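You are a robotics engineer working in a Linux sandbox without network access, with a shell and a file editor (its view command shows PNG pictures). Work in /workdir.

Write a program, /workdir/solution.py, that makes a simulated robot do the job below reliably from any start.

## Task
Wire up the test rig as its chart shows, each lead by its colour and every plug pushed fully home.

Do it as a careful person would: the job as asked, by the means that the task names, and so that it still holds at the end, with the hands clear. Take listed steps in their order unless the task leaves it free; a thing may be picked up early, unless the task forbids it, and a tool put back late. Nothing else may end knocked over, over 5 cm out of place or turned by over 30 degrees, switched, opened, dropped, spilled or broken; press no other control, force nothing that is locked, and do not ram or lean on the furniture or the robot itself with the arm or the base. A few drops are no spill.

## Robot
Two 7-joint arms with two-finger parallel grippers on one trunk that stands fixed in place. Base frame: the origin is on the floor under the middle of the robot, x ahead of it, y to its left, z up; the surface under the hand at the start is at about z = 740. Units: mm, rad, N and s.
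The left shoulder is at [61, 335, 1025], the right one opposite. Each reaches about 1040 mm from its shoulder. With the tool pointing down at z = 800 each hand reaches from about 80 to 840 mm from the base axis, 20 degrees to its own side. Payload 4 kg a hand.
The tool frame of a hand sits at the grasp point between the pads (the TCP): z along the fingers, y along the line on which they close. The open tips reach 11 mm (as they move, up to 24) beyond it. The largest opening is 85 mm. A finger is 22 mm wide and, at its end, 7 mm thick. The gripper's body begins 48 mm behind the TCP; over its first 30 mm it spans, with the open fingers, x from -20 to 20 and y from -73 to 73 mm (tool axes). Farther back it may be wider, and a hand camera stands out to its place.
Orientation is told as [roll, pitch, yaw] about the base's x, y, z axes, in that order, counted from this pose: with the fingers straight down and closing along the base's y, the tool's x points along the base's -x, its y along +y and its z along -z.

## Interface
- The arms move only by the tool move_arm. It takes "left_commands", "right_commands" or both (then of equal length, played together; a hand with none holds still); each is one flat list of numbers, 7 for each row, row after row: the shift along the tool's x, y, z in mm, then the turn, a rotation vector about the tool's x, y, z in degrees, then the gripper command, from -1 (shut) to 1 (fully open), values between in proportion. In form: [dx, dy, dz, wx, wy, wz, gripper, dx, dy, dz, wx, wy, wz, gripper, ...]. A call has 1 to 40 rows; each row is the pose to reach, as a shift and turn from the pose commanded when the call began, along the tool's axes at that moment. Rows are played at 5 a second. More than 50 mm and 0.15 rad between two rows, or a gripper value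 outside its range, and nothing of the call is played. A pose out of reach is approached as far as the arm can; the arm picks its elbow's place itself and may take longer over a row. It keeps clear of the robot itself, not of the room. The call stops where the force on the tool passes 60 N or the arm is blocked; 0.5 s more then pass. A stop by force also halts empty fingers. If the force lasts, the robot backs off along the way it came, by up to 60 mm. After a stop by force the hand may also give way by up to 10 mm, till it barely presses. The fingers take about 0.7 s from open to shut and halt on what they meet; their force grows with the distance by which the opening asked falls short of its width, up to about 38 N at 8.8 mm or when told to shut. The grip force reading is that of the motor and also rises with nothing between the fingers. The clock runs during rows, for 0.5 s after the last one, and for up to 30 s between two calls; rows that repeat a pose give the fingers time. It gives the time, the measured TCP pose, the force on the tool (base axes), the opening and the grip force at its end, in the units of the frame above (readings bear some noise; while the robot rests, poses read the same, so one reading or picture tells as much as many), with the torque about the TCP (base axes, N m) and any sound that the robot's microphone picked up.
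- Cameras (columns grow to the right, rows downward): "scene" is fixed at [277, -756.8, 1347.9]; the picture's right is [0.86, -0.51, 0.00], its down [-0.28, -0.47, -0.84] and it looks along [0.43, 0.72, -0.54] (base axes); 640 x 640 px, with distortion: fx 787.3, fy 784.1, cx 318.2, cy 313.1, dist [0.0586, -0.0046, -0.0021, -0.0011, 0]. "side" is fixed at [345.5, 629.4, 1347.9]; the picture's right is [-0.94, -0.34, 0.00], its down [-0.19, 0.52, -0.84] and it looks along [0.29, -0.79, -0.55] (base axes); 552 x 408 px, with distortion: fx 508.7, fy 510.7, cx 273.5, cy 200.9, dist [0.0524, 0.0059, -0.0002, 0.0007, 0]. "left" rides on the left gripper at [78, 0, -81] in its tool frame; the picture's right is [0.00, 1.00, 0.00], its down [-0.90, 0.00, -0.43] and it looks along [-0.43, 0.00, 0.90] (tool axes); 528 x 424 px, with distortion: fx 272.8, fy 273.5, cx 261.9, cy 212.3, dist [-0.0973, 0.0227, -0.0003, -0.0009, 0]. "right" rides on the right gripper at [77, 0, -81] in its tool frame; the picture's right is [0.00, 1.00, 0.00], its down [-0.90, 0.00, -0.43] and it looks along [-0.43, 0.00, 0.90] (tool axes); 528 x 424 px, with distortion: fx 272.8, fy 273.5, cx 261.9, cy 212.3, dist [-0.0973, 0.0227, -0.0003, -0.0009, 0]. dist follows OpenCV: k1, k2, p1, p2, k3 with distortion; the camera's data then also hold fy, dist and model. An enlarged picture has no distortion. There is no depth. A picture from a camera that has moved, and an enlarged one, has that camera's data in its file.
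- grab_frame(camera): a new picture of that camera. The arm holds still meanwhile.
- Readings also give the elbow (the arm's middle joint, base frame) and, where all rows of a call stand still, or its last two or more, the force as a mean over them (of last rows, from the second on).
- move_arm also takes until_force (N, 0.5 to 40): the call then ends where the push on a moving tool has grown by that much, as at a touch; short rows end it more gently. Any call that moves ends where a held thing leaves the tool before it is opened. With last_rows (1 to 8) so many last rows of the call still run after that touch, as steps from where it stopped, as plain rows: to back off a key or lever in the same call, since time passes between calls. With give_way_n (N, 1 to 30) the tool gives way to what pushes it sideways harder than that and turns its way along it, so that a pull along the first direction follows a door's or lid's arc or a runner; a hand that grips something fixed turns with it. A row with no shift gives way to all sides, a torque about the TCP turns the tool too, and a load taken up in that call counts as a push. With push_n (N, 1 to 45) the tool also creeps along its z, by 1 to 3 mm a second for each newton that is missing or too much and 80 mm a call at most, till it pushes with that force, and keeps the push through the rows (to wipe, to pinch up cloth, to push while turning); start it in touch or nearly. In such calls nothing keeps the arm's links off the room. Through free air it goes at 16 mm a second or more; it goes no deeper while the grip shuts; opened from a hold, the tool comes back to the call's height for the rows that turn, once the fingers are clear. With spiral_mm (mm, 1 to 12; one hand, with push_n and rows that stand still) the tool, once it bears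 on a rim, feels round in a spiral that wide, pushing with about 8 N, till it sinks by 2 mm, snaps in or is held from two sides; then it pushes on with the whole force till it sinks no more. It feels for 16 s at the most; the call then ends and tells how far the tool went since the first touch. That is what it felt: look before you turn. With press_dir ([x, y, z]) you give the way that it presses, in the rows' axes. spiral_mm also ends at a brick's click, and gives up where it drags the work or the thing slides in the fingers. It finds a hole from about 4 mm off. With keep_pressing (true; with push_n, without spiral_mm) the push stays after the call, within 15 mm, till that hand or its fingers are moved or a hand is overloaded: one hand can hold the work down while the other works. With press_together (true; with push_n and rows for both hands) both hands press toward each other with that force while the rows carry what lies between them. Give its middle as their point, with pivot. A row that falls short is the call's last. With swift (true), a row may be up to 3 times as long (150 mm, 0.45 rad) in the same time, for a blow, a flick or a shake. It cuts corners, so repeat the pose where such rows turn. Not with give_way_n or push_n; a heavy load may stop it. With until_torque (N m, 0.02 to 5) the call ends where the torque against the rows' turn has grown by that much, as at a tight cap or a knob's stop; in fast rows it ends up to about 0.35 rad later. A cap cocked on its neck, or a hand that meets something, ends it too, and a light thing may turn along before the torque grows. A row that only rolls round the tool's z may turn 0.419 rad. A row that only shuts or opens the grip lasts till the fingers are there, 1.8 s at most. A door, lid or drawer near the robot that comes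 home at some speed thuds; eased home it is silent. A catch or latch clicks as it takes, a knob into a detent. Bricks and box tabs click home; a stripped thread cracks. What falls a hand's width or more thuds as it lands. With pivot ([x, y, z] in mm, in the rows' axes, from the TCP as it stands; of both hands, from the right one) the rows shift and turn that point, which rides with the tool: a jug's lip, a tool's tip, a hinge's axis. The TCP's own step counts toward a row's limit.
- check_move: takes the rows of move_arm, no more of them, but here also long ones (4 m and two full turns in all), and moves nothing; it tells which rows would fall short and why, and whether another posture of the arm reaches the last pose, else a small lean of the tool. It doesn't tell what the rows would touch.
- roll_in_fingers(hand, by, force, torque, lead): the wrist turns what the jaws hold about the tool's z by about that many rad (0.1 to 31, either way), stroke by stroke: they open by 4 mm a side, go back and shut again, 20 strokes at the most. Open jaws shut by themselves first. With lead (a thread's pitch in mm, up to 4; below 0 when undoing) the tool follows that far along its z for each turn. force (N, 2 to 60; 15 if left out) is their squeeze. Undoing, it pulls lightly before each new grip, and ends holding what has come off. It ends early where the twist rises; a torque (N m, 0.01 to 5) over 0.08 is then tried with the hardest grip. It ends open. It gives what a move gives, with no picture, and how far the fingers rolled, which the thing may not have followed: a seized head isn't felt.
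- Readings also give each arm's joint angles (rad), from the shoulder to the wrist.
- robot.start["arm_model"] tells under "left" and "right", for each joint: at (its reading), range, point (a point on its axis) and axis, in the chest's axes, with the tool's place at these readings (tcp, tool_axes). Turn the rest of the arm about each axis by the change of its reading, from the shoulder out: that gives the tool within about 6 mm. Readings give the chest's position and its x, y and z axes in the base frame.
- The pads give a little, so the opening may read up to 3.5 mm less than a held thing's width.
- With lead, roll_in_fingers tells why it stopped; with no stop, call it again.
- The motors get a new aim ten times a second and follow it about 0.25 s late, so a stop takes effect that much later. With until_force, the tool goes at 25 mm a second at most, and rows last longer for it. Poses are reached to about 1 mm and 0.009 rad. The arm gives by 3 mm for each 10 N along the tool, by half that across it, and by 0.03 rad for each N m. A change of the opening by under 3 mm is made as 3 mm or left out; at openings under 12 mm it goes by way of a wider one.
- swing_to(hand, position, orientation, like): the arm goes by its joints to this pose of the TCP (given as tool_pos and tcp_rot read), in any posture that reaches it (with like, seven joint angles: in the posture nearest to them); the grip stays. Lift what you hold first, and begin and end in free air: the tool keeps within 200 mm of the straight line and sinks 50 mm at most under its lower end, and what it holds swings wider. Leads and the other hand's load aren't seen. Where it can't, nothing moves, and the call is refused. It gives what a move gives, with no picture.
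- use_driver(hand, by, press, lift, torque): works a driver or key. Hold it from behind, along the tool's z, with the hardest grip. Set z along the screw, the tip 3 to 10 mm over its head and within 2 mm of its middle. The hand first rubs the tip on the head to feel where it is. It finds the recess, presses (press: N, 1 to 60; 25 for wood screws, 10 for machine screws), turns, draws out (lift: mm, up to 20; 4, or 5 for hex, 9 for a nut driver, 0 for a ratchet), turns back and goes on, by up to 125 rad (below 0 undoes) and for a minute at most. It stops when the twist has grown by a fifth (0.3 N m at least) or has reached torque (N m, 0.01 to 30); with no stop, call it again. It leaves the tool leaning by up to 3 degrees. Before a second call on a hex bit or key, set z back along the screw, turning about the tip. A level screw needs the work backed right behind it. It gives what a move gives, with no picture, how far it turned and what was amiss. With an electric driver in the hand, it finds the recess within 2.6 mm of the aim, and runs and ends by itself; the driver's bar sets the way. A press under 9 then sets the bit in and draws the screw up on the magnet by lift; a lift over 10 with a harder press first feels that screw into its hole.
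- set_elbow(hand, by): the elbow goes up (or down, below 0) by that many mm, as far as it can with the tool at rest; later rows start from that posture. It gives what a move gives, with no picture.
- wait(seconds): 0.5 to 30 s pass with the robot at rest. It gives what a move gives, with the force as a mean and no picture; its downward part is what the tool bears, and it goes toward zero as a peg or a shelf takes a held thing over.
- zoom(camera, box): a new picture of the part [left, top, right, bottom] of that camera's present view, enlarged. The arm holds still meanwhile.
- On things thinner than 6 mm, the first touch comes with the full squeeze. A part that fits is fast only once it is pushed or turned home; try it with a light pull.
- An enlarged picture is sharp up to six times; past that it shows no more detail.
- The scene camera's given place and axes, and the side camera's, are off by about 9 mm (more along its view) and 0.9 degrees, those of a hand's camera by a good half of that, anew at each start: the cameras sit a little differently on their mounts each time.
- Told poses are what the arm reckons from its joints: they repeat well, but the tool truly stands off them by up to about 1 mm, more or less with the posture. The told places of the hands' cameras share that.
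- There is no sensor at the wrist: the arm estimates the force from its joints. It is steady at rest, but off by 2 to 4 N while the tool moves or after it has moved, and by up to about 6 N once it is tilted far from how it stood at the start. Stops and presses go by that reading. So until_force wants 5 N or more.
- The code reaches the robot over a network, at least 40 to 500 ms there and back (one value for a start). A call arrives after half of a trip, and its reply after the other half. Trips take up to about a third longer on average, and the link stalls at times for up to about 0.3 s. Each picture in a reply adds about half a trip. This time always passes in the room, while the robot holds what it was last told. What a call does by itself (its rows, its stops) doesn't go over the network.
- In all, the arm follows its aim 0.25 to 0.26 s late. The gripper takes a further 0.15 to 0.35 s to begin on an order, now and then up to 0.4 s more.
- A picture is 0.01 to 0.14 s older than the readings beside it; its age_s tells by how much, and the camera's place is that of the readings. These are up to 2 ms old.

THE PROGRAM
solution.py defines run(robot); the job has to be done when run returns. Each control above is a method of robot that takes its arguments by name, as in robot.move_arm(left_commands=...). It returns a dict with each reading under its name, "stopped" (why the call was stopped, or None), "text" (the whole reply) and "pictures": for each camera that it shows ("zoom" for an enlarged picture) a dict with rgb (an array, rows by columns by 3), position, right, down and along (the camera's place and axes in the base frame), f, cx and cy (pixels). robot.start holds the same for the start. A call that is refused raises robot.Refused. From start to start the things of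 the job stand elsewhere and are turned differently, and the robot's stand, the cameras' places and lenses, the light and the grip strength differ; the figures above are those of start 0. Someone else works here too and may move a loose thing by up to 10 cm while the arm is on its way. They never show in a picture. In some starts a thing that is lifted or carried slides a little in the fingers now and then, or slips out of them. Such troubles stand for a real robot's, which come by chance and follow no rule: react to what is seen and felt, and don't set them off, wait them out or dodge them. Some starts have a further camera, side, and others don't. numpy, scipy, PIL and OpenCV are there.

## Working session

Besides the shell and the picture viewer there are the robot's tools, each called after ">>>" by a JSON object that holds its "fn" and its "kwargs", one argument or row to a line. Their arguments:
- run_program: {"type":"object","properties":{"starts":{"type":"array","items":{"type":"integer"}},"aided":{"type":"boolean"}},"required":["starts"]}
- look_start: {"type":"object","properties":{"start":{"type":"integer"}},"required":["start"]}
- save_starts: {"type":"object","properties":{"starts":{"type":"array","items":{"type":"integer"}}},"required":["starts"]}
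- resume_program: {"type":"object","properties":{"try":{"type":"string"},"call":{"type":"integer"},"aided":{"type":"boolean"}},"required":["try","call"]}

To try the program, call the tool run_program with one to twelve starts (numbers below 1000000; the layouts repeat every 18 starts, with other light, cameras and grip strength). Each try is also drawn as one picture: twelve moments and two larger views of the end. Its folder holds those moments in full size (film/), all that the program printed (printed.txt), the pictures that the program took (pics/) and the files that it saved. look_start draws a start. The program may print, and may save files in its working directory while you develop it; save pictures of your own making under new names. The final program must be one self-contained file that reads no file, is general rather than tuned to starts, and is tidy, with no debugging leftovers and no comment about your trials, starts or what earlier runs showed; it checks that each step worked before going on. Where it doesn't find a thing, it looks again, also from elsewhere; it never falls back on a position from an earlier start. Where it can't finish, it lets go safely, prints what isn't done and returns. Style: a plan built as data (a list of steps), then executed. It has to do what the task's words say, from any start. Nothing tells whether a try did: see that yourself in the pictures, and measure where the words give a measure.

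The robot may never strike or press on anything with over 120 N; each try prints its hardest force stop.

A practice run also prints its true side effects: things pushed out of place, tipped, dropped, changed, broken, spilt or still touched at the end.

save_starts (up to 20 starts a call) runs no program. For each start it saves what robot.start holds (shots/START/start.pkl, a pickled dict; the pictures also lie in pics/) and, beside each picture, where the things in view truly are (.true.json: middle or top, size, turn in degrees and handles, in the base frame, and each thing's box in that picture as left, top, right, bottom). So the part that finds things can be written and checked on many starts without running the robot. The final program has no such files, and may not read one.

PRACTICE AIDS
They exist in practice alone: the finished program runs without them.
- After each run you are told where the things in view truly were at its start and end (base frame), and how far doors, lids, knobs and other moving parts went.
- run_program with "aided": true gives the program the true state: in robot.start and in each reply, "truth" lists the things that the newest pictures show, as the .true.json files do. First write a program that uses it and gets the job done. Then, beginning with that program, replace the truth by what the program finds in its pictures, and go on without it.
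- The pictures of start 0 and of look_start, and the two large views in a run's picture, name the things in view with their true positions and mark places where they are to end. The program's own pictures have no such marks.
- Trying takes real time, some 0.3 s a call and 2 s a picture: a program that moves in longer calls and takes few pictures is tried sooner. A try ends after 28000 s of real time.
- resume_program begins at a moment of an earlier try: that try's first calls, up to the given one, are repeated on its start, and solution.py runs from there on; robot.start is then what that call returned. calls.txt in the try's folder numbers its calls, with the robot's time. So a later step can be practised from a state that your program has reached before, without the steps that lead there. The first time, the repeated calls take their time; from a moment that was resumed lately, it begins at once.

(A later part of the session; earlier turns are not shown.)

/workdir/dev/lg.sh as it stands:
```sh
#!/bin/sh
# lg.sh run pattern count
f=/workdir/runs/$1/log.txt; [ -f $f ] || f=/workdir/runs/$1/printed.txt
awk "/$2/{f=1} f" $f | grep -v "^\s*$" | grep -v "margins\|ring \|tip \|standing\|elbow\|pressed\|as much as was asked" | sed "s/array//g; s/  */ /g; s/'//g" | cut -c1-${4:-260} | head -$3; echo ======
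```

```bash
cd /workdir; sed -n 270,292p src/g_job.py; cat src/h_plan.py src/f_poses.py src/d_lead.py
```

```text
        self.arms.move({holder: hang, hand: backed(guess @ grip_on(lead.kind), 75)}, rest=6)
        self.take(lead, hand, guess, 50, lambda plugs: max(plugs, key=lambda plug: plug[:3, 3] @ far, default=None))
        lead.by_cord = None
        self.let_go(holder)

    def take_second(self, lead):
        """The other plug now hangs from the first: below it if the cord is thin, beside it if it is stiff."""
        arms, (holder,) = self.arms, lead.held
        hand = OTHER[holder]
        if lead.kind.flat:
            hold = self.other_side(hand) @ tool_at(aim(0, 8, inward(holder, 20)), HUB + [0, SIDE[holder] * 20, 75])
            guess, lean = pose(upright(inward(hand, 17)), HUB + [12, 0, -108]), 49
        else:
            hold = pose(upright(inward(holder, 45)), HUB) @ inverse(lead.held[holder])
            toward = -turn("z", inward(hand, 45))[:, 0]
            guess, lean = pose(upright(inward(hand, 52), UP + 0.22 * toward), HUB + 45 * toward - 58 * UP), 45
        arms.opening[hand] = OPEN
        near = backed(guess @ grip_on(lead.kind, lean), 75)
        tight = passing_gap(arms.commanded, {**arms.commanded, hand: near}) < 10
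        aside = shifted(arms.commanded[hand], [-40, SIDE[hand] * 110, -40]) if tight else near
        arms.move({hand: aside}, {holder: hold, hand: near}, rest=4)
        corner = carry(hold, PAD_CORNER)
        self.take(lead, hand, guess, lean, lambda plugs: min(
# --------------------------------------------------------------------------
# The plan: a list of steps, each an action with its arguments
# --------------------------------------------------------------------------

def failures(job, lead):
    return sum(count for step, count in job.failures.items() if lead in step)


def steps_for(job, lead):
    """The steps that are left for a lead."""
    if lead.in_hand() and (lead.afresh or lead.in_the_way or not job.surveyed or failures(job, lead) >= GIVE_UP):
        return [(Job.lay_down, lead)]
    if lead.in_the_way and job.surveyed and job.failures[Job.pick_up, lead] < PATIENCE:
        return [(Job.pick_up, lead), (Job.lay_down, lead)]
    if len(lead.home) == 2 or not job.surveyed or failures(job, lead) >= GIVE_UP:
        return []
    if lead.home and lead.held:
        return [(Job.plug_in, lead, *lead.held)]
    if lead.home and lead.loose:
        return [(Job.unplug, lead, *lead.loose), (Job.plug_in, lead, *lead.loose)]
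    if lead.held:
        steps = [(Job.take_second, lead)] * (len(lead.held) < 2)
    elif lead.home or lead.loose:
        steps = [(Job.unplug, lead, max(lead.home | lead.loose)), (Job.take_second, lead)]
    else:
        steps = [(Job.pick_up, lead)] * (not lead.by_cord) + [(Job.take_first, lead), (Job.take_second, lead)]
    return steps + [(Job.measure_plugs, lead), (Job.plug_in, lead, "right"), (Job.plug_in, lead, "left")]


def make_plan(job):
    """All steps that are left, as far as they can be told now."""
    if job.upset and job.failures[Job.take_stock,] < GIVE_UP:
        return [(Job.take_stock,)]
    plan = []
    for lead in sorted(job.leads, key=lambda lead: not lead.in_hand()):
        steps = steps_for(job, lead)
        if (Job.lay_down, lead) in steps:
            return steps
        plan += steps
    if not job.surveyed:
        plan = [(Job.survey_rig,)] + [(Job.read_wiring,)] * (not job.leads)
    elif not job.leads:
        plan = [(Job.read_wiring,)]
    elif plan or not job.inspected:
        plan += [(Job.inspect,)]
    plan = plan or [(Job.stand_clear,)] * (not job.clear)
    return [step for step in plan if len(step) > 1 or job.failures[step] <= PATIENCE]


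def execute(job, plan):
    for job.step in plan:
        action, *arguments = job.step
        action(job, *arguments)


def run(robot):
    job = Job(robot)
    while (plan := make_plan(job)) and sum(job.failures.values()) < 5 * GIVE_UP:
        try:
            execute(job, plan)
        except (Trouble, robot.Refused, ValueError, IndexError, cv2.error) as trouble:
            print("setback:", trouble)
            job.failures[job.step] += 1
            job.upset = True
            if len(job.step) > 1 and job.retry % PATIENCE == 0:
                job.step[1].afresh = job.step[1].in_hand()
    missing = ["%s lead at %s" % (lead.colour, lead.sockets[hand])
               for lead in job.leads for hand in HANDS if hand not in lead.home]
    if missing or not job.leads:
        print("not done:", ", ".join(missing) or "the rig and its chart were not made out")
    else:
        print("done: all leads are plugged in as the chart shows")
# --------------------------------------------------------------------------
# Where the hands go
# --------------------------------------------------------------------------

HUB = np.array([555.0, 0.0, 1010.0])  # where plugs pass from hand to hand, in free air
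TRAVEL_Z = 960.0
OPEN = 26.0
STRETCH = (295.0, 700.0)
CROWDED = 60.0  # the cost of a grip whose fingers would land on another cord


def inward(hand, degrees):
    """The yaw that points a hand's fingers toward the other side."""
    return -SIDE[hand] * degrees


def rest_pose(hand):
    return pose(aim(inward(hand, 12), 22), [500, SIDE[hand] * 260, 1020])


def overview_pose(hand, shift=(0, 0, 0)):
    return pose(aim(0, 5), np.add((520, 190, 1040), shift) * [1, SIDE[hand], 1])


def raised(tool):
    return shifted(tool, UP * max(0.0, TRAVEL_Z - tool[2, 3]))


def within_reach(hand, *tools):
    return all(STRETCH[0] < stretch(hand, tool) < STRETCH[1] for tool in tools)


def grip_on(kind, lean=50.0):
    """The tool's pose in a plug's frame: the pads on its body, clear of its front."""
    return tool_at(aim(0, lean), [0.5, 0.0, 6.5 if kind.flat else 7.5])


def squared(held):
    """A plug's pose in the tool's frame, once the pads have centred it and set it straight."""
    axis, across = unit(held[:3, 2] * [1, 0, 1]), np.array([0.0, 1.0, 0.0])
    return pose(np.stack([np.cross(across, axis), across, axis], 1), held[:3, 3] * [1, 0, 1])


def holds_well(kind, held):
    """Whether the pads have enough of a plug, and leave its front free."""
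    tool = inverse(held)
    ahead, _, height = carry(tool, PAD_CORNER)
    lean = np.arctan2(tool[0, 2], -tool[2, 2])
    covered = kind.length - height - (ahead / np.tan(lean) if ahead > 0 else -ahead * np.tan(lean))
    return height > 2.0 and covered > 2.0 and 20 < np.degrees(lean) < 64


class Room:
    """The rig, its wiring and the chart, as points that the hands keep away from."""

    def __init__(self, rig, chart, wired):
        blocks = [(BOARD_X, BOARD_Y, (BOARD_Z, BOARD_Z))] + [zip(c.min(0), c.max(0)) for c in HOUSINGS.values()]
        for names in wired:
            ends = np.array([SOCKETS[name] for name in names])
            blocks.append(zip(ends.min(0) - [15, 8, 0], ends.max(0) + [15, 8, 90]))
        points = [carry(rig, box(*[np.linspace(low, high, int((high - low) / 8) + 2) for low, high in block]))
                  for block in blocks]
        face = grid(np.arange(-210, 211, 10), np.arange(0, 301, 10)).reshape(-1, 2)
        self.points = np.vstack(points + [carry(chart, on_chart(face))])
        self.trees = {}

    def gap(self, tool, floor=0.0):
        """The room between a hand and all that is higher than a floor."""
        floor = 4 * round(floor / 4)
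        if floor not in self.trees:
            self.trees[floor] = cKDTree(self.points[self.points[:, 2] > floor])
        return (self.trees[floor].query(carry(tool, HAND_BALLS[:, :3]))[0] - HAND_BALLS[:, 3]).min()


def cord_grips(line, others, room):
    """Ways to pinch a lying cord, as cost, hand, tool pose and how far that is from the cord's middle.

    Near the bend and clear of all else is best.
    """
    middle, grips = len(line) // 2, []
    outward = unit(2 * line[middle] - line[middle - 40] - line[middle + 40] + 1e-6)
    out = line[middle - 20:middle + 21] @ outward
    bend = middle - 20 + int(round(np.nonzero(out > out.max() - 3)[0].mean()))
    for index in range(35 + (bend - 35) % 6, len(line) - 35, 6):
        spot, along = line[index] - UP * (CORD_Z - TABLE_Z), unit(line[index + 8] - line[index - 8])
        strangers = np.vstack([others, line[:index - 35], line[index + 35:]])
        for yaw in (heading(along), heading(-along)):
            near = np.abs((strangers - spot) @ turn("z", yaw))
            crowded = ((near[:, 0] < 17) & (near[:, 1] < 24)).sum() > 1
            for lean in (30, 15) if abs(yaw) < 125 and abs(along[2]) < 0.6 else ():
                tool = tool_at(aim(yaw, lean), spot - turn("z", yaw)[:, 0])
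                cost = abs(index - bend) + (30 - lean) / 3 + max(0, abs(yaw) - 55) / 2 + CROWDED * crowded
                if room.gap(tool, spot[2] + 5) > 2:
                    grips += [(cost + max(0, inward(hand, yaw) - 45) + max(0, 60 - SIDE[hand] * spot[1]) / 8,
                               hand, tool, abs(index - middle)) for hand in HANDS if within_reach(hand, tool)]
    return sorted(grips, key=lambda grip: grip[0])


def plug_grips(hand, kind, plug, yaw, lean):
    """Tool poses that take a hanging plug from about a heading, each with a cost for how ill it fits the plug."""
    easy = pose(upright(yaw)) @ grip_on(kind, lean)
    tilt = np.cross(plug[:3, 2], UP)
    tilt = unit(tilt + 1e-9) * np.arccos(np.clip(plug[2, 2], -1, 1))
    if kind.flat:
        faces = [(plug[:3, :3] @ turn("z", side + slack), 1.2 * abs(slack))
                 for side in (0, 180) for slack in (0, -10, 10, -22, 22)]
    else:
        faces = [(upright(yaw + inward(hand, more), plug[:3, 2]), 0.0) for more in (0, 10, 20, -12, -25, -45)]
    for face, misfit in faces:
        for righted in np.radians([0, 10, 20]):
            frame = pose(spin(tilt * min(1.0, righted / np.linalg.norm(tilt + 1e-9))) @ face, plug[:3, 3])
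            for more in (0, 6, -6):
                tool = frame @ grip_on(kind, lean + more)
                awkward = 1.5 * max(0.0, angle_between(tool, easy) - 35)
                yield misfit + np.degrees(righted) + abs(more) + awkward, tool


def watch_poses(hand, point, room, other):
    """Poses from which an empty hand sees a point of the rig from low down and from its own side."""
    tools = [tool_seeing(aim(inward(hand, yaw), lean), point, distance, angle)
             for distance in (330, 290, 390) for lean, angle in ((40, 28), (30, 28)) for yaw in (38, 48, 28)]
    return [tool for tool in tools if within_reach(hand, tool) and room.gap(tool) > 20 and hands_gap(tool, other) > 25]


# --------------------------------------------------------------------------
# Finding a lead that lies on the table
# --------------------------------------------------------------------------

LEAD_LENGTH = 268.0  # of its coloured part
CORD_Z = TABLE_Z + 2.0


def box(xs, ys, zs):
    return grid(xs, ys, zs).reshape(-1, 3)


HOUSINGS = {
    "motor": box((-58, 52), (-120, -59), (BOARD_Z, 31)),
    "controller": box((-42, 42), (-14, 68), (BOARD_Z, 7)),
    "receiver": box((-66, -22), (104, 169), (BOARD_Z, -15)),
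    "servo": box((22, 54), (110, 182), (BOARD_Z, 22)),
}


def on_board(rig, points):
    x, y, _ = carry(inverse(rig), points).T
    return (BOARD_X[0] < x) & (x < BOARD_X[1]) & (BOARD_Y[0] < y) & (y < BOARD_Y[1])


def blank(image, view, points):
    """Clear an image where a convex thing stands in the view."""
    if ((points - view.eye) @ view.frame[:3, 2]).min() > 20:
        cv2.fillConvexPoly(image, cv2.convexHull(np.clip(view.project(points), -9999, 9999).astype(np.int32)), 0)


def cord_likeness(view, colour):
    """Likeness to a colour that also takes in cords which blur has made pale."""
    if ("cord", colour) not in view.cache:
        if "against" not in view.cache:
            ground = cv2.medianBlur(view.rgb, 2 * int(view.focal[0] / 22) + 1).astype(np.float32) + 1
            smooth = cv2.GaussianBlur(view.rgb.astype(np.float32), (0, 0), 0.8) + 1
            tint = cv2.cvtColor(ground / view.camera.white, cv2.COLOR_RGB2HSV)
            pale = (tint[..., 1] < 0.25) & (tint[..., 2] > 0.35)
            view.cache["against"] = cv2.split(cv2.cvtColor(smooth / ground, cv2.COLOR_RGB2HSV)), pale
        (h, s, v), pale = view.cache["against"]
        hue, spread, least = COLOURS[colour]
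        faint = (np.abs(wrap(h - hue)) < 1.4 * spread) * ramp(s, 0.5 * least, 0.07) * (v > 0.4) * pale
        view.cache["cord", colour] = np.maximum(faint, view.likeness(COLOURS[colour])).astype(np.float32)
    return view.cache["cord", colour].copy()


def longest_path(mask, strength):
    """The cells along the middle of a thin shape, from end to end."""
    cells = np.argwhere(mask)
    pairs = cKDTree(cells).query_pairs(1.5, output_type="ndarray")
    steps = np.linalg.norm(cells[pairs[:, 0]] - cells[pairs[:, 1]], axis=1)
    toll = 1 / (0.15 + strength[mask][pairs].mean(1)) ** 2
    plain, weighted = (coo_matrix((costs, pairs.T), (len(cells),) * 2).tocsr() for costs in (steps, steps * toll))
    first = dijkstra(plain, False, 0).argmax()
    path = [dijkstra(plain, False, first).argmax()]
    before = dijkstra(weighted, False, first, return_predecessors=True)[1]
    while path[-1] != first:
        path.append(before[path[-1]])
    return cells[path]


def evenly(line):
    """A line with a point at every millimetre."""
    run = np.r_[0, np.cumsum(np.linalg.norm(np.diff(line, axis=0), axis=1))]
    return np.stack([np.interp(np.arange(0, run[-1] + 1e-6), run, column) for column in line.T], 1)


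def blurred_cord(view, colour, near):
    return cv2.GaussianBlur(cord_likeness(view, colour), (0, 0), 1.2 * view.scale(near))


def cord_shift(view, colour, points):
    """The small shift that lays points of a cord onto it in a new view, or None if there is none."""
    image = blurred_cord(view, colour, points[0])
    points = points[view.holds(view.project(points), 20)]
    shifts = box(np.arange(-8, 8.1, 0.5), np.arange(-8, 8.1, 0.5), [0])
    scores = view.read(image, shifts[:, None] + points).sum(1) / max(len(points), 30)
    best = (scores - 0.004 * np.linalg.norm(shifts, axis=1)).argmax()
    return shifts[best] if scores[best] > 0.45 else None


def true_line(line, eye, views, colour):
    """A line that was traced on the table's plane, each point raised along its ray to where other views show it."""
    heights, rays = np.arange(0.0, 90.0, 1.5), eye - line
    points = line[:, None] + rays[:, None] * (heights / rays[:, 2:])[..., None]
    costs = 0.004 * heights - sum(view.read(blurred_cord(view, colour, line[0]), points) for view in views)
    climbs, totals = 0.25 * np.abs(heights[:, None] - heights) ** 1.5, [costs[0]]
    for cost in costs[1:]:
        totals.append(cost + (totals[-1] + climbs).min(1))
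    levels = [totals[-1].argmin()]
    for total in totals[-2::-1]:
        levels.append((total + climbs[levels[-1]]).argmin())
    return evenly(gaussian_filter1d(points[np.arange(len(line)), levels[::-1]], 3, 0, mode="nearest"))


class TableMap:
    """The leads' colours as seen from above, a cell for each millimetre."""

    def __init__(self, views, rig, chart, middle, reach):
        self.views, self.rig, self.chart = views, rig, chart
        spans = [np.arange(-half, half) + centre for centre, half in zip(middle, reach)]
        self.plane = grid(*spans, [CORD_Z])[:, :, 0]
        self.pixels = [view.project(self.plane) for view in views]

    def colour(self, colour):
        layers = []
        for view, pixels in zip(self.views, self.pixels):
            image = cord_likeness(view, colour)
            blank(image, view, carry(self.chart, on_chart(CHART_CORNERS)))
            if colour in ("blue", "purple"):
                blank(image, view, carry(self.rig, HOUSINGS["receiver"]))
            if colour == "blue":
                blank(image, view, carry(self.rig, HOUSINGS["motor"]))
            layers.append(sample(image, pixels))
        return np.max(layers, axis=0)

    def hints(self, colour):
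        """Places where plugs and cord of this colour gather, the likeliest first."""
        strength = self.colour(colour)
        strength = np.maximum(strength - cv2.dilate(cv2.morphologyEx(strength, cv2.MORPH_OPEN, disc(9)), disc(5)), 0)
        strength = cv2.morphologyEx(strength, cv2.MORPH_OPEN, disc(1)) ** 2
        mass, places = cv2.blur(strength, (120, 120)) * 120 ** 2, []
        while mass.max() > 60 and len(places) < 3:
            cell = np.unravel_index(mass.argmax(), mass.shape)
            near = np.linalg.norm(self.plane - self.plane[cell], axis=-1)
            weights = strength * (near < 90)
            places.append((self.plane * weights[..., None]).sum((0, 1)) / weights.sum())
            mass[near < 150] = 0
        return places

    def trace(self, colour):
        """The line of the thin shape of this colour that is most like a lead, or None."""
        strength = self.colour(colour)
        seen = (strength > 0.5).astype(np.uint8)
        count, labels, stats, _ = cv2.connectedComponentsWithStats(seen)
        seen = seen * (stats[labels, cv2.CC_STAT_AREA] >= 14).astype(np.uint8)
        count, labels, stats, _ = cv2.connectedComponentsWithStats(cv2.dilate(seen, disc(6)))
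        strength, lines = cv2.GaussianBlur(strength, (0, 0), 2.0), []
        for label in 1 + np.argsort(-stats[1:, cv2.CC_STAT_AREA])[:6]:
            shape = labels == label
            line = evenly(gaussian_filter1d(self.plane[tuple(longest_path(shape, strength).T)], 3, 0, mode="nearest"))
            if len(line) > 50 and 1.0 < seen[shape].sum() / len(line) < 11.0:
                lines.append(line[6:-6])
        return min(lines, key=lambda line: abs(len(line) - LEAD_LENGTH), default=None)

    def clear_spot(self, wanted):
        """The place near a wanted one that has the most bare table around it."""
        bare = np.max([sample(ramp(-view.hsv()[..., 1], -0.25, 0.05) * ramp(view.hsv()[..., 2], 0.45, 0.1), pixels)
                       for view, pixels in zip(self.views, self.pixels)], axis=0) > 0.5
        bare &= np.max([self.colour(colour) for colour in COLOURS], axis=0) < 0.5
        room = np.minimum(cv2.distanceTransform(bare.astype(np.uint8), cv2.DIST_L2, 3), 90)
        worth = room - 0.35 * np.linalg.norm((self.plane - wanted) * [2, 1, 0], axis=-1)
        return self.plane[np.unravel_index(worth.argmax(), worth.shape)]

    def points(self, colour):
        seen = (self.colour(colour) > 0.5).astype(np.uint8)
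        return self.plane[cv2.morphologyEx(seen, cv2.MORPH_OPEN, np.ones((2, 2))) > 0][::3]
```

```bash
cd /workdir; cat src/y_dbg.py src/y_fault.py; cat src/e_plug.py; cat dev/load.py
```

```text
import pickle, functools, traceback
np.set_printoptions(precision=1, suppress=True, linewidth=200)
DBG = dict(n=0, step='', job=None, calls=0)
def _L():
    st = DBG['job'].step
    return st[1] if st and len(st) > 1 else None
def _t(): return DBG['job'].arms.readings['time_s']
def keep(name, v, extra=None):
    pickle.dump(dict(extra=extra, pic=dict(rgb=v.rgb, right=v.told[:3,0], down=v.told[:3,1], along=v.told[:3,2], position=v.told[:3,3], f=v.focal[0], fy=v.focal[1], cx=v.centre[0], cy=v.centre[1], dist=v.dist), hand=v.hand, tools=v.tools, widths=v.widths, white=v.camera.white, seat=v.camera.seat), open(name + '.pkl', 'wb'))
    return v
def tplugs(a, colour):
    return [(np.array(t['centre']), t['yaw'], t['tilt']) for t in a.readings.get('truth', []) if t['name'] == colour + ' plug']
def notes(a):
    return [l[:260] for l in a.readings.get('text', '').split('\n') if not l.startswith(('left_', 'right_', 'chest', 'time')) and 'joints allow' not in l]
def _view(self, hand, picture, _old=Arms.view):
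    v = _old(self, hand, picture); DBG['n'] += 1; job = DBG['job']; c = _L().colour if _L() else ''
    return keep('%03d_%s_%s_%s' % (DBG['n'], c, DBG['step'], hand), v, dict(truth=tplugs(self, c), colour=c, rig=job.rig, chart=job.chart, held=dict(_L().held) if _L() else None, sockets=_L().sockets if _L() else None))
Arms.view = _view
def _note(self, reply, _old=Arms.note):
    r = _old(self, reply); DBG['calls'] += 1
    for h in HANDS:
        q = np.array(self.readings[h + '_joint angles']); R = np.array(self.robot.start['arm_model'][h]['range']); m = np.minimum(q - R[:, 0], R[:, 1] - q); m[1] = min(m[1], q[1]); m[5] = min(m[5], q[5])
        DBG.setdefault('m' + h, []).append((float(round(m.min(), 2)), int(m.argmin()) + 1)); DBG.setdefault('e' + h, []).append(round(self.readings[h + '_elbow'][2]))
    n = [l for l in notes(self) if l and not l.startswith(('stops so far', 'Picture', 'picture'))]
    if n and (reply.get('stopped') or 'heard' in reply.get('text', '') or 'reach' in reply.get('text', '')): print('      ! c%d' % DBG['calls'], n)
    if DBG.get('press') and DBG['press'] in _L().held:
        job, hand = DBG['job'], DBG['press']; lead = _L(); p = self.tool(hand) @ lead.held[hand]; s = job.seat_of(lead, hand)
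        DBG.setdefault('log', []).append(('        tip', (carry(p, lead.kind.tip) - s[:3, 3]).round(2), 'rot', np.degrees(spin_of(p[:3, :3] @ s[:3, :3].T)), 'F', self.force(hand), 'cmd', self.commanded[hand][:3, 3] - self.tool(hand)[:3, 3], self.width(hand)))
    return r
Arms.note = _note
def _init(self, robot, _old=Job.__init__):
    _old(self, robot); DBG['job'] = self
Job.__init__ = _init
def _wrap(name, top):
    old = getattr(Job, name)
    @functools.wraps(old)
    def f(self, *a, **k):
        if top:
            DBG['step'] = name.replace('_', '') + ''.join(x[0].upper() for x in a if isinstance(x, str))
            print('[%.0f s c%d p%d] %s %s %s' % (_t(), DBG['calls'], DBG['n'], name, _L().colour if _L() else '', [x for x in a if isinstance(x, str)]), 'w', self.arms.width('left'), self.arms.width('right'))
        if name == 'press': DBG['press'] = a[1]
        if name == 'settle': DBG['press'] = a[0]
        try: r = old(self, *a, **k)
        finally: DBG['press'] = None
        if name == 'press':
            log = DBG.pop('log', [])
            for l in (log if not r else [log[max(0, len(log) - 3)], log[-1]]): print(*l)
            print('    pressed', r, len(log))
        if name == 'standing': print('    standing', a[1].hand, ['%s%s %.1f' % (l.colour[0], h[0], v) for (l, h), v in r.items()])
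        if name == 'choose_grip': print('    choice', 'FACE %d' % heading(r[0][:3, 0]) if r[0] is not None else '', 'tool z', r[1][:3, 2] * 100, 'yaw %d' % heading(np.cross(r[1][:3, 1], UP)))
        if top: print('    margins', [(min(DBG.pop('m' + h, [9])), min(DBG.pop('e' + h, [9]))) for h in HANDS])
        if name == 'fit_held' and r is not None:
            t = inverse(r) @ self.arms.tool(a[1]); tr = min(tplugs(self.arms, a[0].colour), key=lambda p: np.linalg.norm(p[0] - r[:3, 3]), default=None)
            print('    held', a[1], 'corner', carry(t, PAD_CORNER), 'lean %.1f' % np.degrees(np.arctan2(t[0, 2], -t[2, 2])), 'agree', DBG['agree'], 'err', tr and carry(r, [0, 0, 5.5]) - tr[0])
        elif name == 'fit_held': print('    held NONE', DBG['agree'])
        if name == 'survey_rig': print('    rig', self.rig[:3, 3], heading(self.rig[:3, 0]))
        return r
    setattr(Job, name, f)
for _n in dir(Job):
    if _n in ('survey_rig', 'read_wiring', 'pick_up', 'take_first', 'take_second', 'measure_plugs', 'plug_in', 'inspect', 'take_stock', 'stand_clear', 'lay_down', 'unplug', 'push_home', 'relocate_rig', 'drag_clear'): _wrap(_n, True)
    if _n in ('press', 'settle', 'fit_held', 'socket_views', 'standing', 'choose_grip'): _wrap(_n, False)
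def fit_plug(*a, _old=fit_plug, **k):
    r = _old(*a, **k); DBG['agree'] = ['%d/%d' % (x.sum(), len(x)) for x in r[1]]; return r
def find_plugs(view, colour, kind, guess, reach, _old=find_plugs):
    r = _old(view, colour, kind, guess, reach); tr = tplugs(DBG['job'].arms, colour); R = turn('z', heading(guess[:3, 0])).T
    print('    p%d plugs' % DBG['n'], [(R @ (p[:3, 3] - guess[:3, 3]), 'tilt', R @ p[:3, 2] * 57, 'yaw %d' % wrap(heading(p[:3, 0]) - heading(guess[:3, 0])), 'err', min((R @ (carry(p, [0, 0, 5.5]) - t[0]) for t in tr), key=np.linalg.norm, default=None)) for p in r], 'true', [R @ (t[0] - guess[:3, 3] - [0, 0, 5.5]) for t in tr] if len(r) < 1 else '')
    return r
def cord_shift(*a, _old=cord_shift):
    r = _old(*a); print('    cord shift', r, 'at', a[2].mean(0)); return r
def cord_grips(*a, _old=cord_grips):
    r = _old(*a); print('    line', len(a[0]), 'z', a[0][::30, 2].round(), 'grips', [(round(c), h[0], round(heading(-t[:3, 0])), o) for c, h, t, o in r[:3]]); return r
def find_rings(view, rig, reach, names=SOCKETS, least=0.68, _old=find_rings):
    r = _old(view, rig, reach, names, least)
    if len(names) == 1: print('    ring', view.hand, [((p - view.project(carry(rig, SOCKETS[n]))) / view.scale(carry(rig, SOCKETS[n]))) for n, p in r.items()])
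    return r
def detours(*a, _old=detours):
    print('    DETOUR'); return _old(*a)
def _spread(self, hand, _old=Arms.spread_elbow):
    n, z, T = DBG['calls'], self.readings[hand + '_elbow'][2], self.tool(hand); _old(self, hand)
    if DBG['calls'] > n: print('    elbow', hand, z, '->', self.readings[hand + '_elbow'][2], (self.tool(hand) - T)[:3, 3], self.joints(hand))
Arms.spread_elbow = _spread
def _grip(self, hand, opening, _old=Arms.grip):
    w = _old(self, hand, opening); print('    grip', hand, opening, '->', w, 'corner', carry(self.tool(hand), PAD_CORNER)); return w
Arms.grip = _grip
def _lag(self, hand, _old=Arms.lag):
    r = _old(self, hand); DBG.setdefault('lag', []).append(r); return r
Arms.lag = _lag
def _move(self, *w, _old=Arms.move, **k):
    try: return _old(self, *w, **k)
    except Trouble as e:
        print('    MOVE', e, traceback.extract_stack()[-2].name, traceback.extract_stack()[-2].lineno, [(h, w[-1][h][:3, 3] - self.tool(h)[:3, 3], round(stretch(h, w[-1][h])), np.array(self.readings[h + '_joint angles'])) for h in w[-1]]); raise
Arms.move = _move

def execute(job, plan, _old=execute):
    try: _old(job, plan)
    except (ValueError, IndexError, cv2.error): traceback.print_exc(file=__import__('sys').stdout); raise
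    except Exception as e: DBG.setdefault('setbacks', []).append('%.0fs %s: %s' % (_t(), DBG['step'], str(e)[:70])); raise
def run(robot, _old=run):
    _old(robot)
    print(' ' * 2500); print('SETBACKS', len(DBG.get('setbacks', [])), *DBG.get('setbacks', [])[:8], sep='\n  '); print('HOME', [len(l.home) for l in DBG['job'].leads], 'lag', np.percentile(DBG['lag'], [50, 90, 100]))

import os
START = int(os.getcwd().split('start')[-1]) if 'start' in os.getcwd() else 0
FAULTS = [('takefirst', 1, 'holder'), ('measureplugs', 1, 'left'), ('pluginR', 2, 'right'), ('pluginL', 1, 'left'), ('takesecond', 1, 'holder'),
          ('pluginR', 2, 'left'), ('measureplugs', 1, 'right'), ('pickup', 2, 'holder')]
FIRED = set(); CNT = Counter()
def _fmove(self, *w, _old=Arms.move, **k):
    _old(self, *w, **k)
    lead = _L()
    if lead is None or not lead.in_hand() or lead.colour in FIRED or lead.in_the_way: return
    i = DBG['job'].leads.index(lead)
    if (i + START) % 2 and i < 3: return
    step, n, hand = FAULTS[(START + 3 * i) % len(FAULTS)]
    if DBG['step'] != step: return
    CNT[lead.colour] += 1
    if CNT[lead.colour] < n: return
    FIRED.add(lead.colour)
    if hand == 'holder': hand = lead.by_cord or next(iter(lead.held))
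    self.opening[hand] = 20.0; self.play({hand: [self.commanded[hand]] * 6}); self.opening[hand] = 0; self.play({hand: [self.commanded[hand]] * 4})
    raise Trouble('FAULT %s %s' % (lead.colour, hand))
Arms.move = _fmove
# --------------------------------------------------------------------------
# Finding and measuring a plug
# --------------------------------------------------------------------------

def solid(halves, corner, low, high, chamfer):
    """Corner points of a bar with a rounded outline and chamfered ends."""
    angles = np.radians(np.arange(5, 360, 10))
    ring = np.c_[np.cos(angles), np.sin(angles)]
    core = np.sign(ring) * np.subtract(halves, corner)
    levels = ((chamfer, low), (0, low + chamfer), (0, high - chamfer), (chamfer, high))
    return np.vstack([np.c_[core + ring * (corner - cut), np.full(len(ring), z)] for cut, z in levels])


class Kind:
    """A kind of plug. Its frame lies in the body's front, z toward the cord, y across the width."""

    def __init__(self, flat, halves, corner, length, nose_halves, nose, cord, pinched):
        self.flat, self.width, self.length, self.nose, self.cord = flat, 2 * halves[1], length, nose, cord
        self.halves, self.pinched = halves, pinched
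        self.tip = np.array([0.0, 0.0, -nose])
        self.body = solid(halves, corner, 0.0, length, 0.5)
        self.pin = solid(nose_halves, min(nose_halves), -nose, 0.5, 0.3)


ROUND = Kind(False, (5.15, 5.15), 5.15, 23.5, (2.4, 2.4), 13.0, 2.5, 3.5)
FLAT = Kind(True, (3.5, 5.5), 0.8, 19.8, (1.5, 4.0), 8.5, 1.5, 1.0)


def upright(yaw, axis=UP):
    """A plug's rotation: z along an axis, x as near to a heading as that allows."""
    y = unit(np.cross(axis, turn("z", yaw)[:, 0]))
    return np.stack([np.cross(y, unit(axis)), y, unit(axis)], 1)


def hidden(view, points, margin=0.8):
    """Which points a finger of either hand hides."""
    result = np.zeros(points.shape[:-1], bool)
    for hand, tool in view.tools.items():
        gap, back = view.widths[hand] / 2, inverse(tool)
        eye = carry(back, view.eye)
        rays = carry(back, points) - eye + 1e-9
        for low, high in (((-11, gap, -48), (11, gap + 7.5, 24)), ((-8, gap + 7, -48), (8, gap + 16, 13))):
            for side in ([1, 1, 1], [1, -1, 1]):
                first = (np.subtract(low, margin) * side - eye) / rays
                second = (np.add(high, margin) * side - eye) / rays
                enter, leave = np.minimum(first, second).max(-1), np.maximum(first, second).min(-1)
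                result |= (enter < leave) & (enter < 1) & (leave > 0)
    return result


def plug_scores(view, colour, kind, places, axis, half):
    """From 0 to 1, how much a view looks like a plug's body at each place."""
    middle = places.mean(0)
    sight = unit(middle - view.eye)
    across = unit(np.cross(axis, sight))
    bulge = 0.7 * half * min(abs(sight @ axis) / np.linalg.norm(np.cross(axis, sight)), 2.0)
    image = cv2.GaussianBlur(view.likeness(COLOURS[colour]), (0, 0), 0.9 * view.scale(middle))

    def mean(sides, heights):
        spots = grid(sides, heights).reshape(-1, 2) @ np.array([across, axis])
        return view.read(image, places[:, None] + spots).mean(1)

    along = np.linspace(2.0 - bulge, kind.length - 2.0 + bulge, 4)
    inside = mean([-0.7 * half], along) * mean([0.7 * half], along)
    beside = mean([-half - 1.8, half + 1.8], along)
    ends = mean([-0.75 * half, 0.75 * half], [-2 - bulge, kind.length + 2.5 + bulge])
    return inside * (1 - 0.6 * beside) * (1 - 0.8 * ends)


def search_plugs(view, colour, kind, guess, reach):
    """Rough poses of the plugs that stand about as guessed, within reach of it across the line of sight."""
    sight = unit(guess[:3, 3] - view.eye)
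    across = unit(np.cross(guess[:3, 2], sight))
    span = np.arange(-reach, reach + 1, 1.5 if reach < 80 else 2.0)
    ahead = guess[:3, 3] - view.eye + grid(span, span).reshape(-1, 2) @ np.array([across, np.cross(sight, across)])
    ahead = ahead[view.holds(view.project(view.eye + ahead))]
    trials = [(view.eye + ahead * factor, spin(np.radians(angle) * sight) @ guess[:3, 2], half)
              for factor in (0.82, 1.0, 1.2) + (1.45,) * (reach > 40)
              for angle in (0, -14, 14) + (-32, 32, -50, 50, -68, 68) * (reach > 40) for half in set(kind.halves)]
    scores = np.array([plug_scores(view, colour, kind, *trial) for trial in trials])
    found = []
    while scores.max() > 0.3 and len(found) < 3:
        trial, best = np.unravel_index(scores.argmax(), scores.shape)
        places, axis, _ = trials[trial]
        found.append(pose(upright(heading(guess[:3, 0]), axis), places[best]))
        gaps = ahead - ahead[best]
        scores[:, (np.abs(gaps @ across) < 9) & (np.linalg.norm(gaps, axis=1) < 20)] = 0
    return found


def outline(view, plug, shape, count):
    """Points of a solid's outline in the plug's frame, their pixels and outward normals."""
    corners = view.project(carry(plug, shape))
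    order = cv2.convexHull(corners.astype(np.float32), returnPoints=False)[:, 0]
    order = np.r_[order, order[0]]
    run = np.r_[0, np.cumsum(np.linalg.norm(np.diff(corners[order], axis=0), axis=1))]
    stops = np.linspace(0, run[-1], count, endpoint=False)
    points = np.stack([np.interp(stops, run, column) for column in shape[order].T], 1)
    pixels = view.project(carry(plug, points))
    normals = unit((np.roll(pixels, -1, 0) - np.roll(pixels, 1, 0))[:, ::-1] * [1, -1] + 1e-9)
    return points, pixels, normals * np.sign(((pixels - pixels.mean(0)) * normals).sum())


def edges_near(view, likeness, pixels, normals, scale, reach):
    """The pixels where a colour ends, sought along the normals, and their worth from 0 to 1."""
    steps = np.linspace(-reach, reach, 41)

    def profile(image, shift):
        return sample(image, pixels[:, None] + normals[:, None] * ((steps + shift) * scale)[:, None])

    near, far = max(reach / 20, 1.0 / scale), max(0.5, 2.5 / scale, reach / 4)
    change = np.linalg.norm(profile(view.tone(), near) - profile(view.tone(), -near), axis=-1)
    worth = profile(likeness, -far) * (1 - 0.7 * profile(likeness, far))
    best = (np.sqrt(change) * worth * np.exp(-0.5 * (steps / reach) ** 2)).argmax(1)
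    weights = (change ** 2 + 1e-9) * (np.abs(steps - steps[best, None]) <= 1.5 * near)
    offsets = scale * (weights * steps).sum(1) / weights.sum(1)
    return pixels + normals * offsets[:, None], (worth * ramp(change, 0.03, 0.02))[np.arange(len(best)), best]


def plug_edges(view, colour, kind, plug, reach):
    """For the points of a plug's outline that are in sight: the edges found, their normals and worth."""
    scale = view.scale(plug[:3, 3])
    body, pin = outline(view, plug, kind.body, 90), outline(view, plug, kind.pin, 40)
    root = view.project(carry(plug, box([0], [0], kind.length + np.arange(0, 10))))
    off_cord = np.linalg.norm(body[1][:, None] - root, axis=-1).min(1) > (kind.cord + 1.0) * scale
    off_body = ((pin[1][:, None] - body[1]) * body[2]).sum(-1).max(1) > 1.5 * scale
    metal = 1 - ramp(view.hsv()[..., 2], 0.4, 0.1) if kind.flat else view.likeness(BRASS)
    parts = []
    for (points, pixels, normals), likeness, free in ((body, view.likeness(COLOURS[colour]), off_cord),
                                                      (pin, metal, off_body & (reach <= 2))):
        edges, worth = edges_near(view, likeness, pixels, normals, scale, reach)
        keep = free & view.holds(pixels, 3) & ~hidden(view, carry(plug, points))
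        parts.append((points[keep], edges[keep], normals[keep], worth[keep]))
    return [np.concatenate(column) for column in zip(*parts)]


def fit_plug(views, colour, kind, plug, prior=None):
    """Fit a plug's pose to its outline. Returns it, and for each view how well each point in sight agrees.

    A prior gives further misses for a pose, in units of their spread.
    """
    for reach in (4.0, 4.0, 3.0, 2.0, 1.2, 0.8):
        found = [plug_edges(view, colour, kind, plug, reach) for view in views]

        def moved(x):
            return plug @ pose(spin(x[3:] / 20), x[:3])

        def misses(trial):
            return [((view.project(carry(trial, points)) - edges) * normals).sum(1) / view.scale(plug[:3, 3])
                    for view, (points, edges, normals, _) in zip(views, found)]

        def costs(x):
            trial = moved(x)
            off = np.concatenate(misses(trial))
            off = np.concatenate([part[3] for part in found]) * off / (1 + (off / (0.2 * reach)) ** 2) ** 0.3
            return np.r_[off / 0.25, x / 12, prior(trial) if prior else []]

        plug = moved(least_squares(costs, np.zeros(6), method="lm", max_nfev=50).x)
    return plug, [ramp(part[3], 0.2, 0.1) * np.exp(-(miss / 0.3) ** 2) for miss, part in zip(misses(plug), found)]


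def near_to(expected, shifts, degrees):
    """A prior: the spreads of a plug's shifts and turns from an expected pose, in that pose's axes."""
    back = inverse(expected)

    def prior(plug):
        gap = back @ plug
        return np.r_[gap[:3, 3] / shifts, np.degrees(spin_of(gap[:3, :3])) / degrees]
    return prior


def find_plugs(view, colour, kind, guess, reach):
    """The poses of the plugs that one view shows near a guess; their size tells how far off they are."""
    starts = [rough @ pose(turn("z", twist)) for rough in search_plugs(view, colour, kind, guess, reach)
              for twist in ((-20, 20, -68, 68) if kind.flat else (0,))]
    fits = [fit_plug([view], colour, kind, start, near_to(start, 40.0, (15.0, 10.0, 20.0))) for start in starts]
    plugs, sights = [], []
    for plug, (agree,) in sorted(fits, key=lambda fit: -fit[1][0].sum()):
        sight = carry(plug, [0, 0, kind.length / 2]) - view.eye
        likely = (agree.sum() > max(45, 0.58 * len(agree)) and abs(unit(sight) @ plug[:3, 2]) < 0.93
                  and 0.6 < np.linalg.norm(plug[:3, 3] - view.eye) / np.linalg.norm(guess[:3, 3] - view.eye) < 1.42)
        if likely and all(np.linalg.norm(np.cross(sight, other)) > 7 for other in sights):
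            plugs.append(plug)
            sights.append(unit(sight))
    return plugs


import sys,pickle,glob,os; sys.path.insert(0,'/workdir/src')
import numpy as np
np.set_printoptions(precision=2,suppress=True,linewidth=200)
for f in sorted(glob.glob('/workdir/src/[a-x]_*.py')): exec(compile(open(f).read(),f,'exec'))
def load(f,cams=None):
    d=pickle.load(open(f,'rb'))
    c=Camera(); c.white=d['white']; c.seat=d['seat']
    if cams is not None: c=cams.setdefault(d['hand'],c)
    v=View(d['pic'],d['hand'],c,d['tools'],d['widths']); v.extra=d.get('extra'); return v
```

```bash
cd /workdir; dev/lg.sh 018_start6 "slipped" 60; dev/lg.sh 018_start9 "slipped" 60; ls runs/018_start8/*.pkl | sed -n 1,200p | xargs -n1 basename | tr '\n' ' '
```

```text
======
======
001__surveyrig_left.pkl 002__surveyrig_right.pkl 003__surveyrig_left.pkl 004__surveyrig_right.pkl 005__surveyrig_left.pkl 006__surveyrig_right.pkl 007__surveyrig_left.pkl 008__surveyrig_right.pkl 009__surveyrig_left.pkl 010__surveyrig_right.pkl 011__readwiring_left.pkl 012__readwiring_right.pkl 013_blue_pickup_right.pkl 014_blue_pickup_right.pkl 015_blue_laydown_left.pkl 016_blue_pickup_right.pkl 017_blue_pickup_left.pkl 018_blue_takefirst_right.pkl 019_blue_takefirst_right.pkl 020_blue_takesecond_left.pkl 021_blue_takesecond_left.pkl 022_blue_takesecond_left.pkl 023_blue_takesecond_left.pkl 024_blue_takesecond_left.pkl 025_blue_takesecond_left.pkl 026_blue_takesecond_left.pkl 027_blue_laydown_left.pkl 028_blue_pickup_right.pkl 029_blue_pickup_left.pkl 030_blue_pickup_right.pkl 031_blue_pickup_right.pkl 032_blue_pickup_right.pkl 033_blue_pickup_right.pkl 034_blue_pickup_right.pkl 035_blue_pickup_left.pkl 036_blue_pickup_left.pkl 037_blue_pickup_right.pkl 038_blue_pickup_right.pkl 039_blue_pickup_right.pkl 040_blue_pickup_right.pkl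 041_blue_pickup_right.pkl 042_blue_pickup_left.pkl 043_blue_pickup_right.pkl 044_blue_pickup_right.pkl 045_blue_pickup_right.pkl 046_blue_pickup_right.pkl 047_blue_pickup_right.pkl 048_blue_pickup_right.pkl 049_blue_pickup_right.pkl 050_blue_pickup_right.pkl 051_blue_pickup_left.pkl 052_blue_pickup_right.pkl 053_blue_pickup_right.pkl 054_blue_pickup_right.pkl 055_blue_pickup_left.pkl 056_blue_pickup_left.pkl 057_blue_pickup_right.pkl 058_blue_pickup_right.pkl 059_blue_pickup_right.pkl 060_blue_pickup_right.pkl 061_blue_pickup_right.pkl 062_blue_pickup_left.pkl 063_blue_pickup_right.pkl 064_blue_pickup_right.pkl 065_blue_pickup_right.pkl 066_blue_pickup_right.pkl 067_blue_pickup_right.pkl 068_blue_pickup_right.pkl 069_blue_pickup_left.pkl 070_blue_pickup_right.pkl 071_blue_pickup_right.pkl 072_blue_pickup_right.pkl 073_blue_pickup_right.pkl 074_blue_pickup_left.pkl 075_blue_pickup_right.pkl 076_blue_pickup_right.pkl 077_blue_pickup_right.pkl 078_blue_pickup_right.pkl 079_blue_pickup_right.pkl 080_blue_pickup_left.pkl 081_blue_pickup_right.pkl 082_blue_pickup_right.pkl 083_blue_pickup_right.pkl 084_blue_pickup_right.pkl 085_blue_pickup_right.pkl 086_blue_pickup_right.pkl 087_blue_pickup_right.pkl 088_blue_pickup_left.pkl 089_blue_pickup_right.pkl 090_blue_pickup_right.pkl 091_blue_pickup_right.pkl 092_blue_pickup_right.pkl 093_blue_pickup_right.pkl 094_blue_pickup_left.pkl 095_blue_pickup_left.pkl 096_blue_pickup_right.pkl 097_blue_pickup_right.pkl 098_blue_pickup_right.pkl 099_blue_pickup_right.pkl 100_blue_pickup_right.pkl 101_blue_pickup_left.pkl 102_blue_pickup_right.pkl 103_blue_pickup_right.pkl 104_blue_pickup_right.pkl 105_blue_pickup_right.pkl 106_blue_pickup_right.pkl 107_blue_pickup_right.pkl 108_blue_pickup_right.pkl 109_blue_pickup_left.pkl 110_blue_pickup_right.pkl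 111_blue_pickup_right.pkl 112_blue_pickup_right.pkl 113_blue_pickup_right.pkl 114_blue_pickup_right.pkl 115_blue_pickup_right.pkl 116_blue_pickup_right.pkl 117_blue_pickup_left.pkl 118_blue_pickup_right.pkl 119_blue_pickup_right.pkl 120_blue_pickup_right.pkl 121_blue_pickup_right.pkl 122_blue_pickup_right.pkl 123_blue_pickup_left.pkl 124_blue_pickup_right.pkl 125_blue_pickup_right.pkl 126_blue_pickup_right.pkl 127_blue_pickup_left.pkl 128_blue_pickup_right.pkl 129_blue_pickup_left.pkl 130_blue_pickup_right.pkl 131_blue_pickup_right.pkl 132_blue_pickup_right.pkl 133_blue_pickup_right.pkl 134_blue_pickup_right.pkl 135_blue_pickup_right.pkl 136_blue_pickup_left.pkl 137_blue_pickup_right.pkl 138_blue_pickup_right.pkl 139_blue_pickup_right.pkl 140_blue_pickup_right.pkl 141_blue_pickup_right.pkl 142_blue_pickup_left.pkl 143_blue_pickup_right.pkl 144_blue_pickup_right.pkl 145_blue_pickup_right.pkl 146_blue_pickup_right.pkl 147_blue_pickup_right.pkl 148_blue_pickup_right.pkl 149_blue_pickup_left.pkl 150_blue_pickup_right.pkl 151_blue_pickup_right.pkl 152_blue_pickup_right.pkl 153_blue_pickup_left.pkl 154_blue_pickup_left.pkl 155_blue_pickup_right.pkl 156_blue_pickup_right.pkl 157_blue_pickup_right.pkl 158_blue_pickup_right.pkl 159_blue_pickup_right.pkl 160_blue_pickup_left.pkl 161_blue_pickup_right.pkl 162_blue_pickup_right.pkl 163_blue_pickup_right.pkl 164_blue_pickup_right.pkl 165_blue_pickup_right.pkl 166_blue_pickup_right.pkl 167_blue_pickup_right.pkl 168_blue_pickup_right.pkl 169_blue_pickup_left.pkl 170_blue_pickup_right.pkl 171_blue_pickup_right.pkl 172_blue_pickup_right.pkl 173_blue_pickup_right.pkl 174_blue_pickup_right.pkl 175_blue_pickup_left.pkl 176_blue_pickup_right.pkl 177_blue_pickup_right.pkl 178_blue_pickup_right.pkl 179_blue_pickup_right.pkl 180_blue_pickup_right.pkl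 181_blue_pickup_left.pkl 182_blue_pickup_right.pkl 183_blue_pickup_right.pkl 184_blue_pickup_right.pkl 185_blue_pickup_right.pkl 186_blue_pickup_right.pkl 187_yellow_pickup_right.pkl 188_yellow_pickup_right.pkl 189_yellow_takefirst_left.pkl 190_yellow_takefirst_left.pkl 191_yellow_takefirst_left.pkl 192_yellow_takesecond_right.pkl 193_yellow_takesecond_right.pkl 194_yellow_measureplugs_left.pkl 195_yellow_measureplugs_right.pkl 196_yellow_measureplugs_left.pkl 197_yellow_measureplugs_right.pkl 198_yellow_pluginR_left.pkl 199_yellow_pluginR_left.pkl 200_yellow_pluginR_right.pkl 
```

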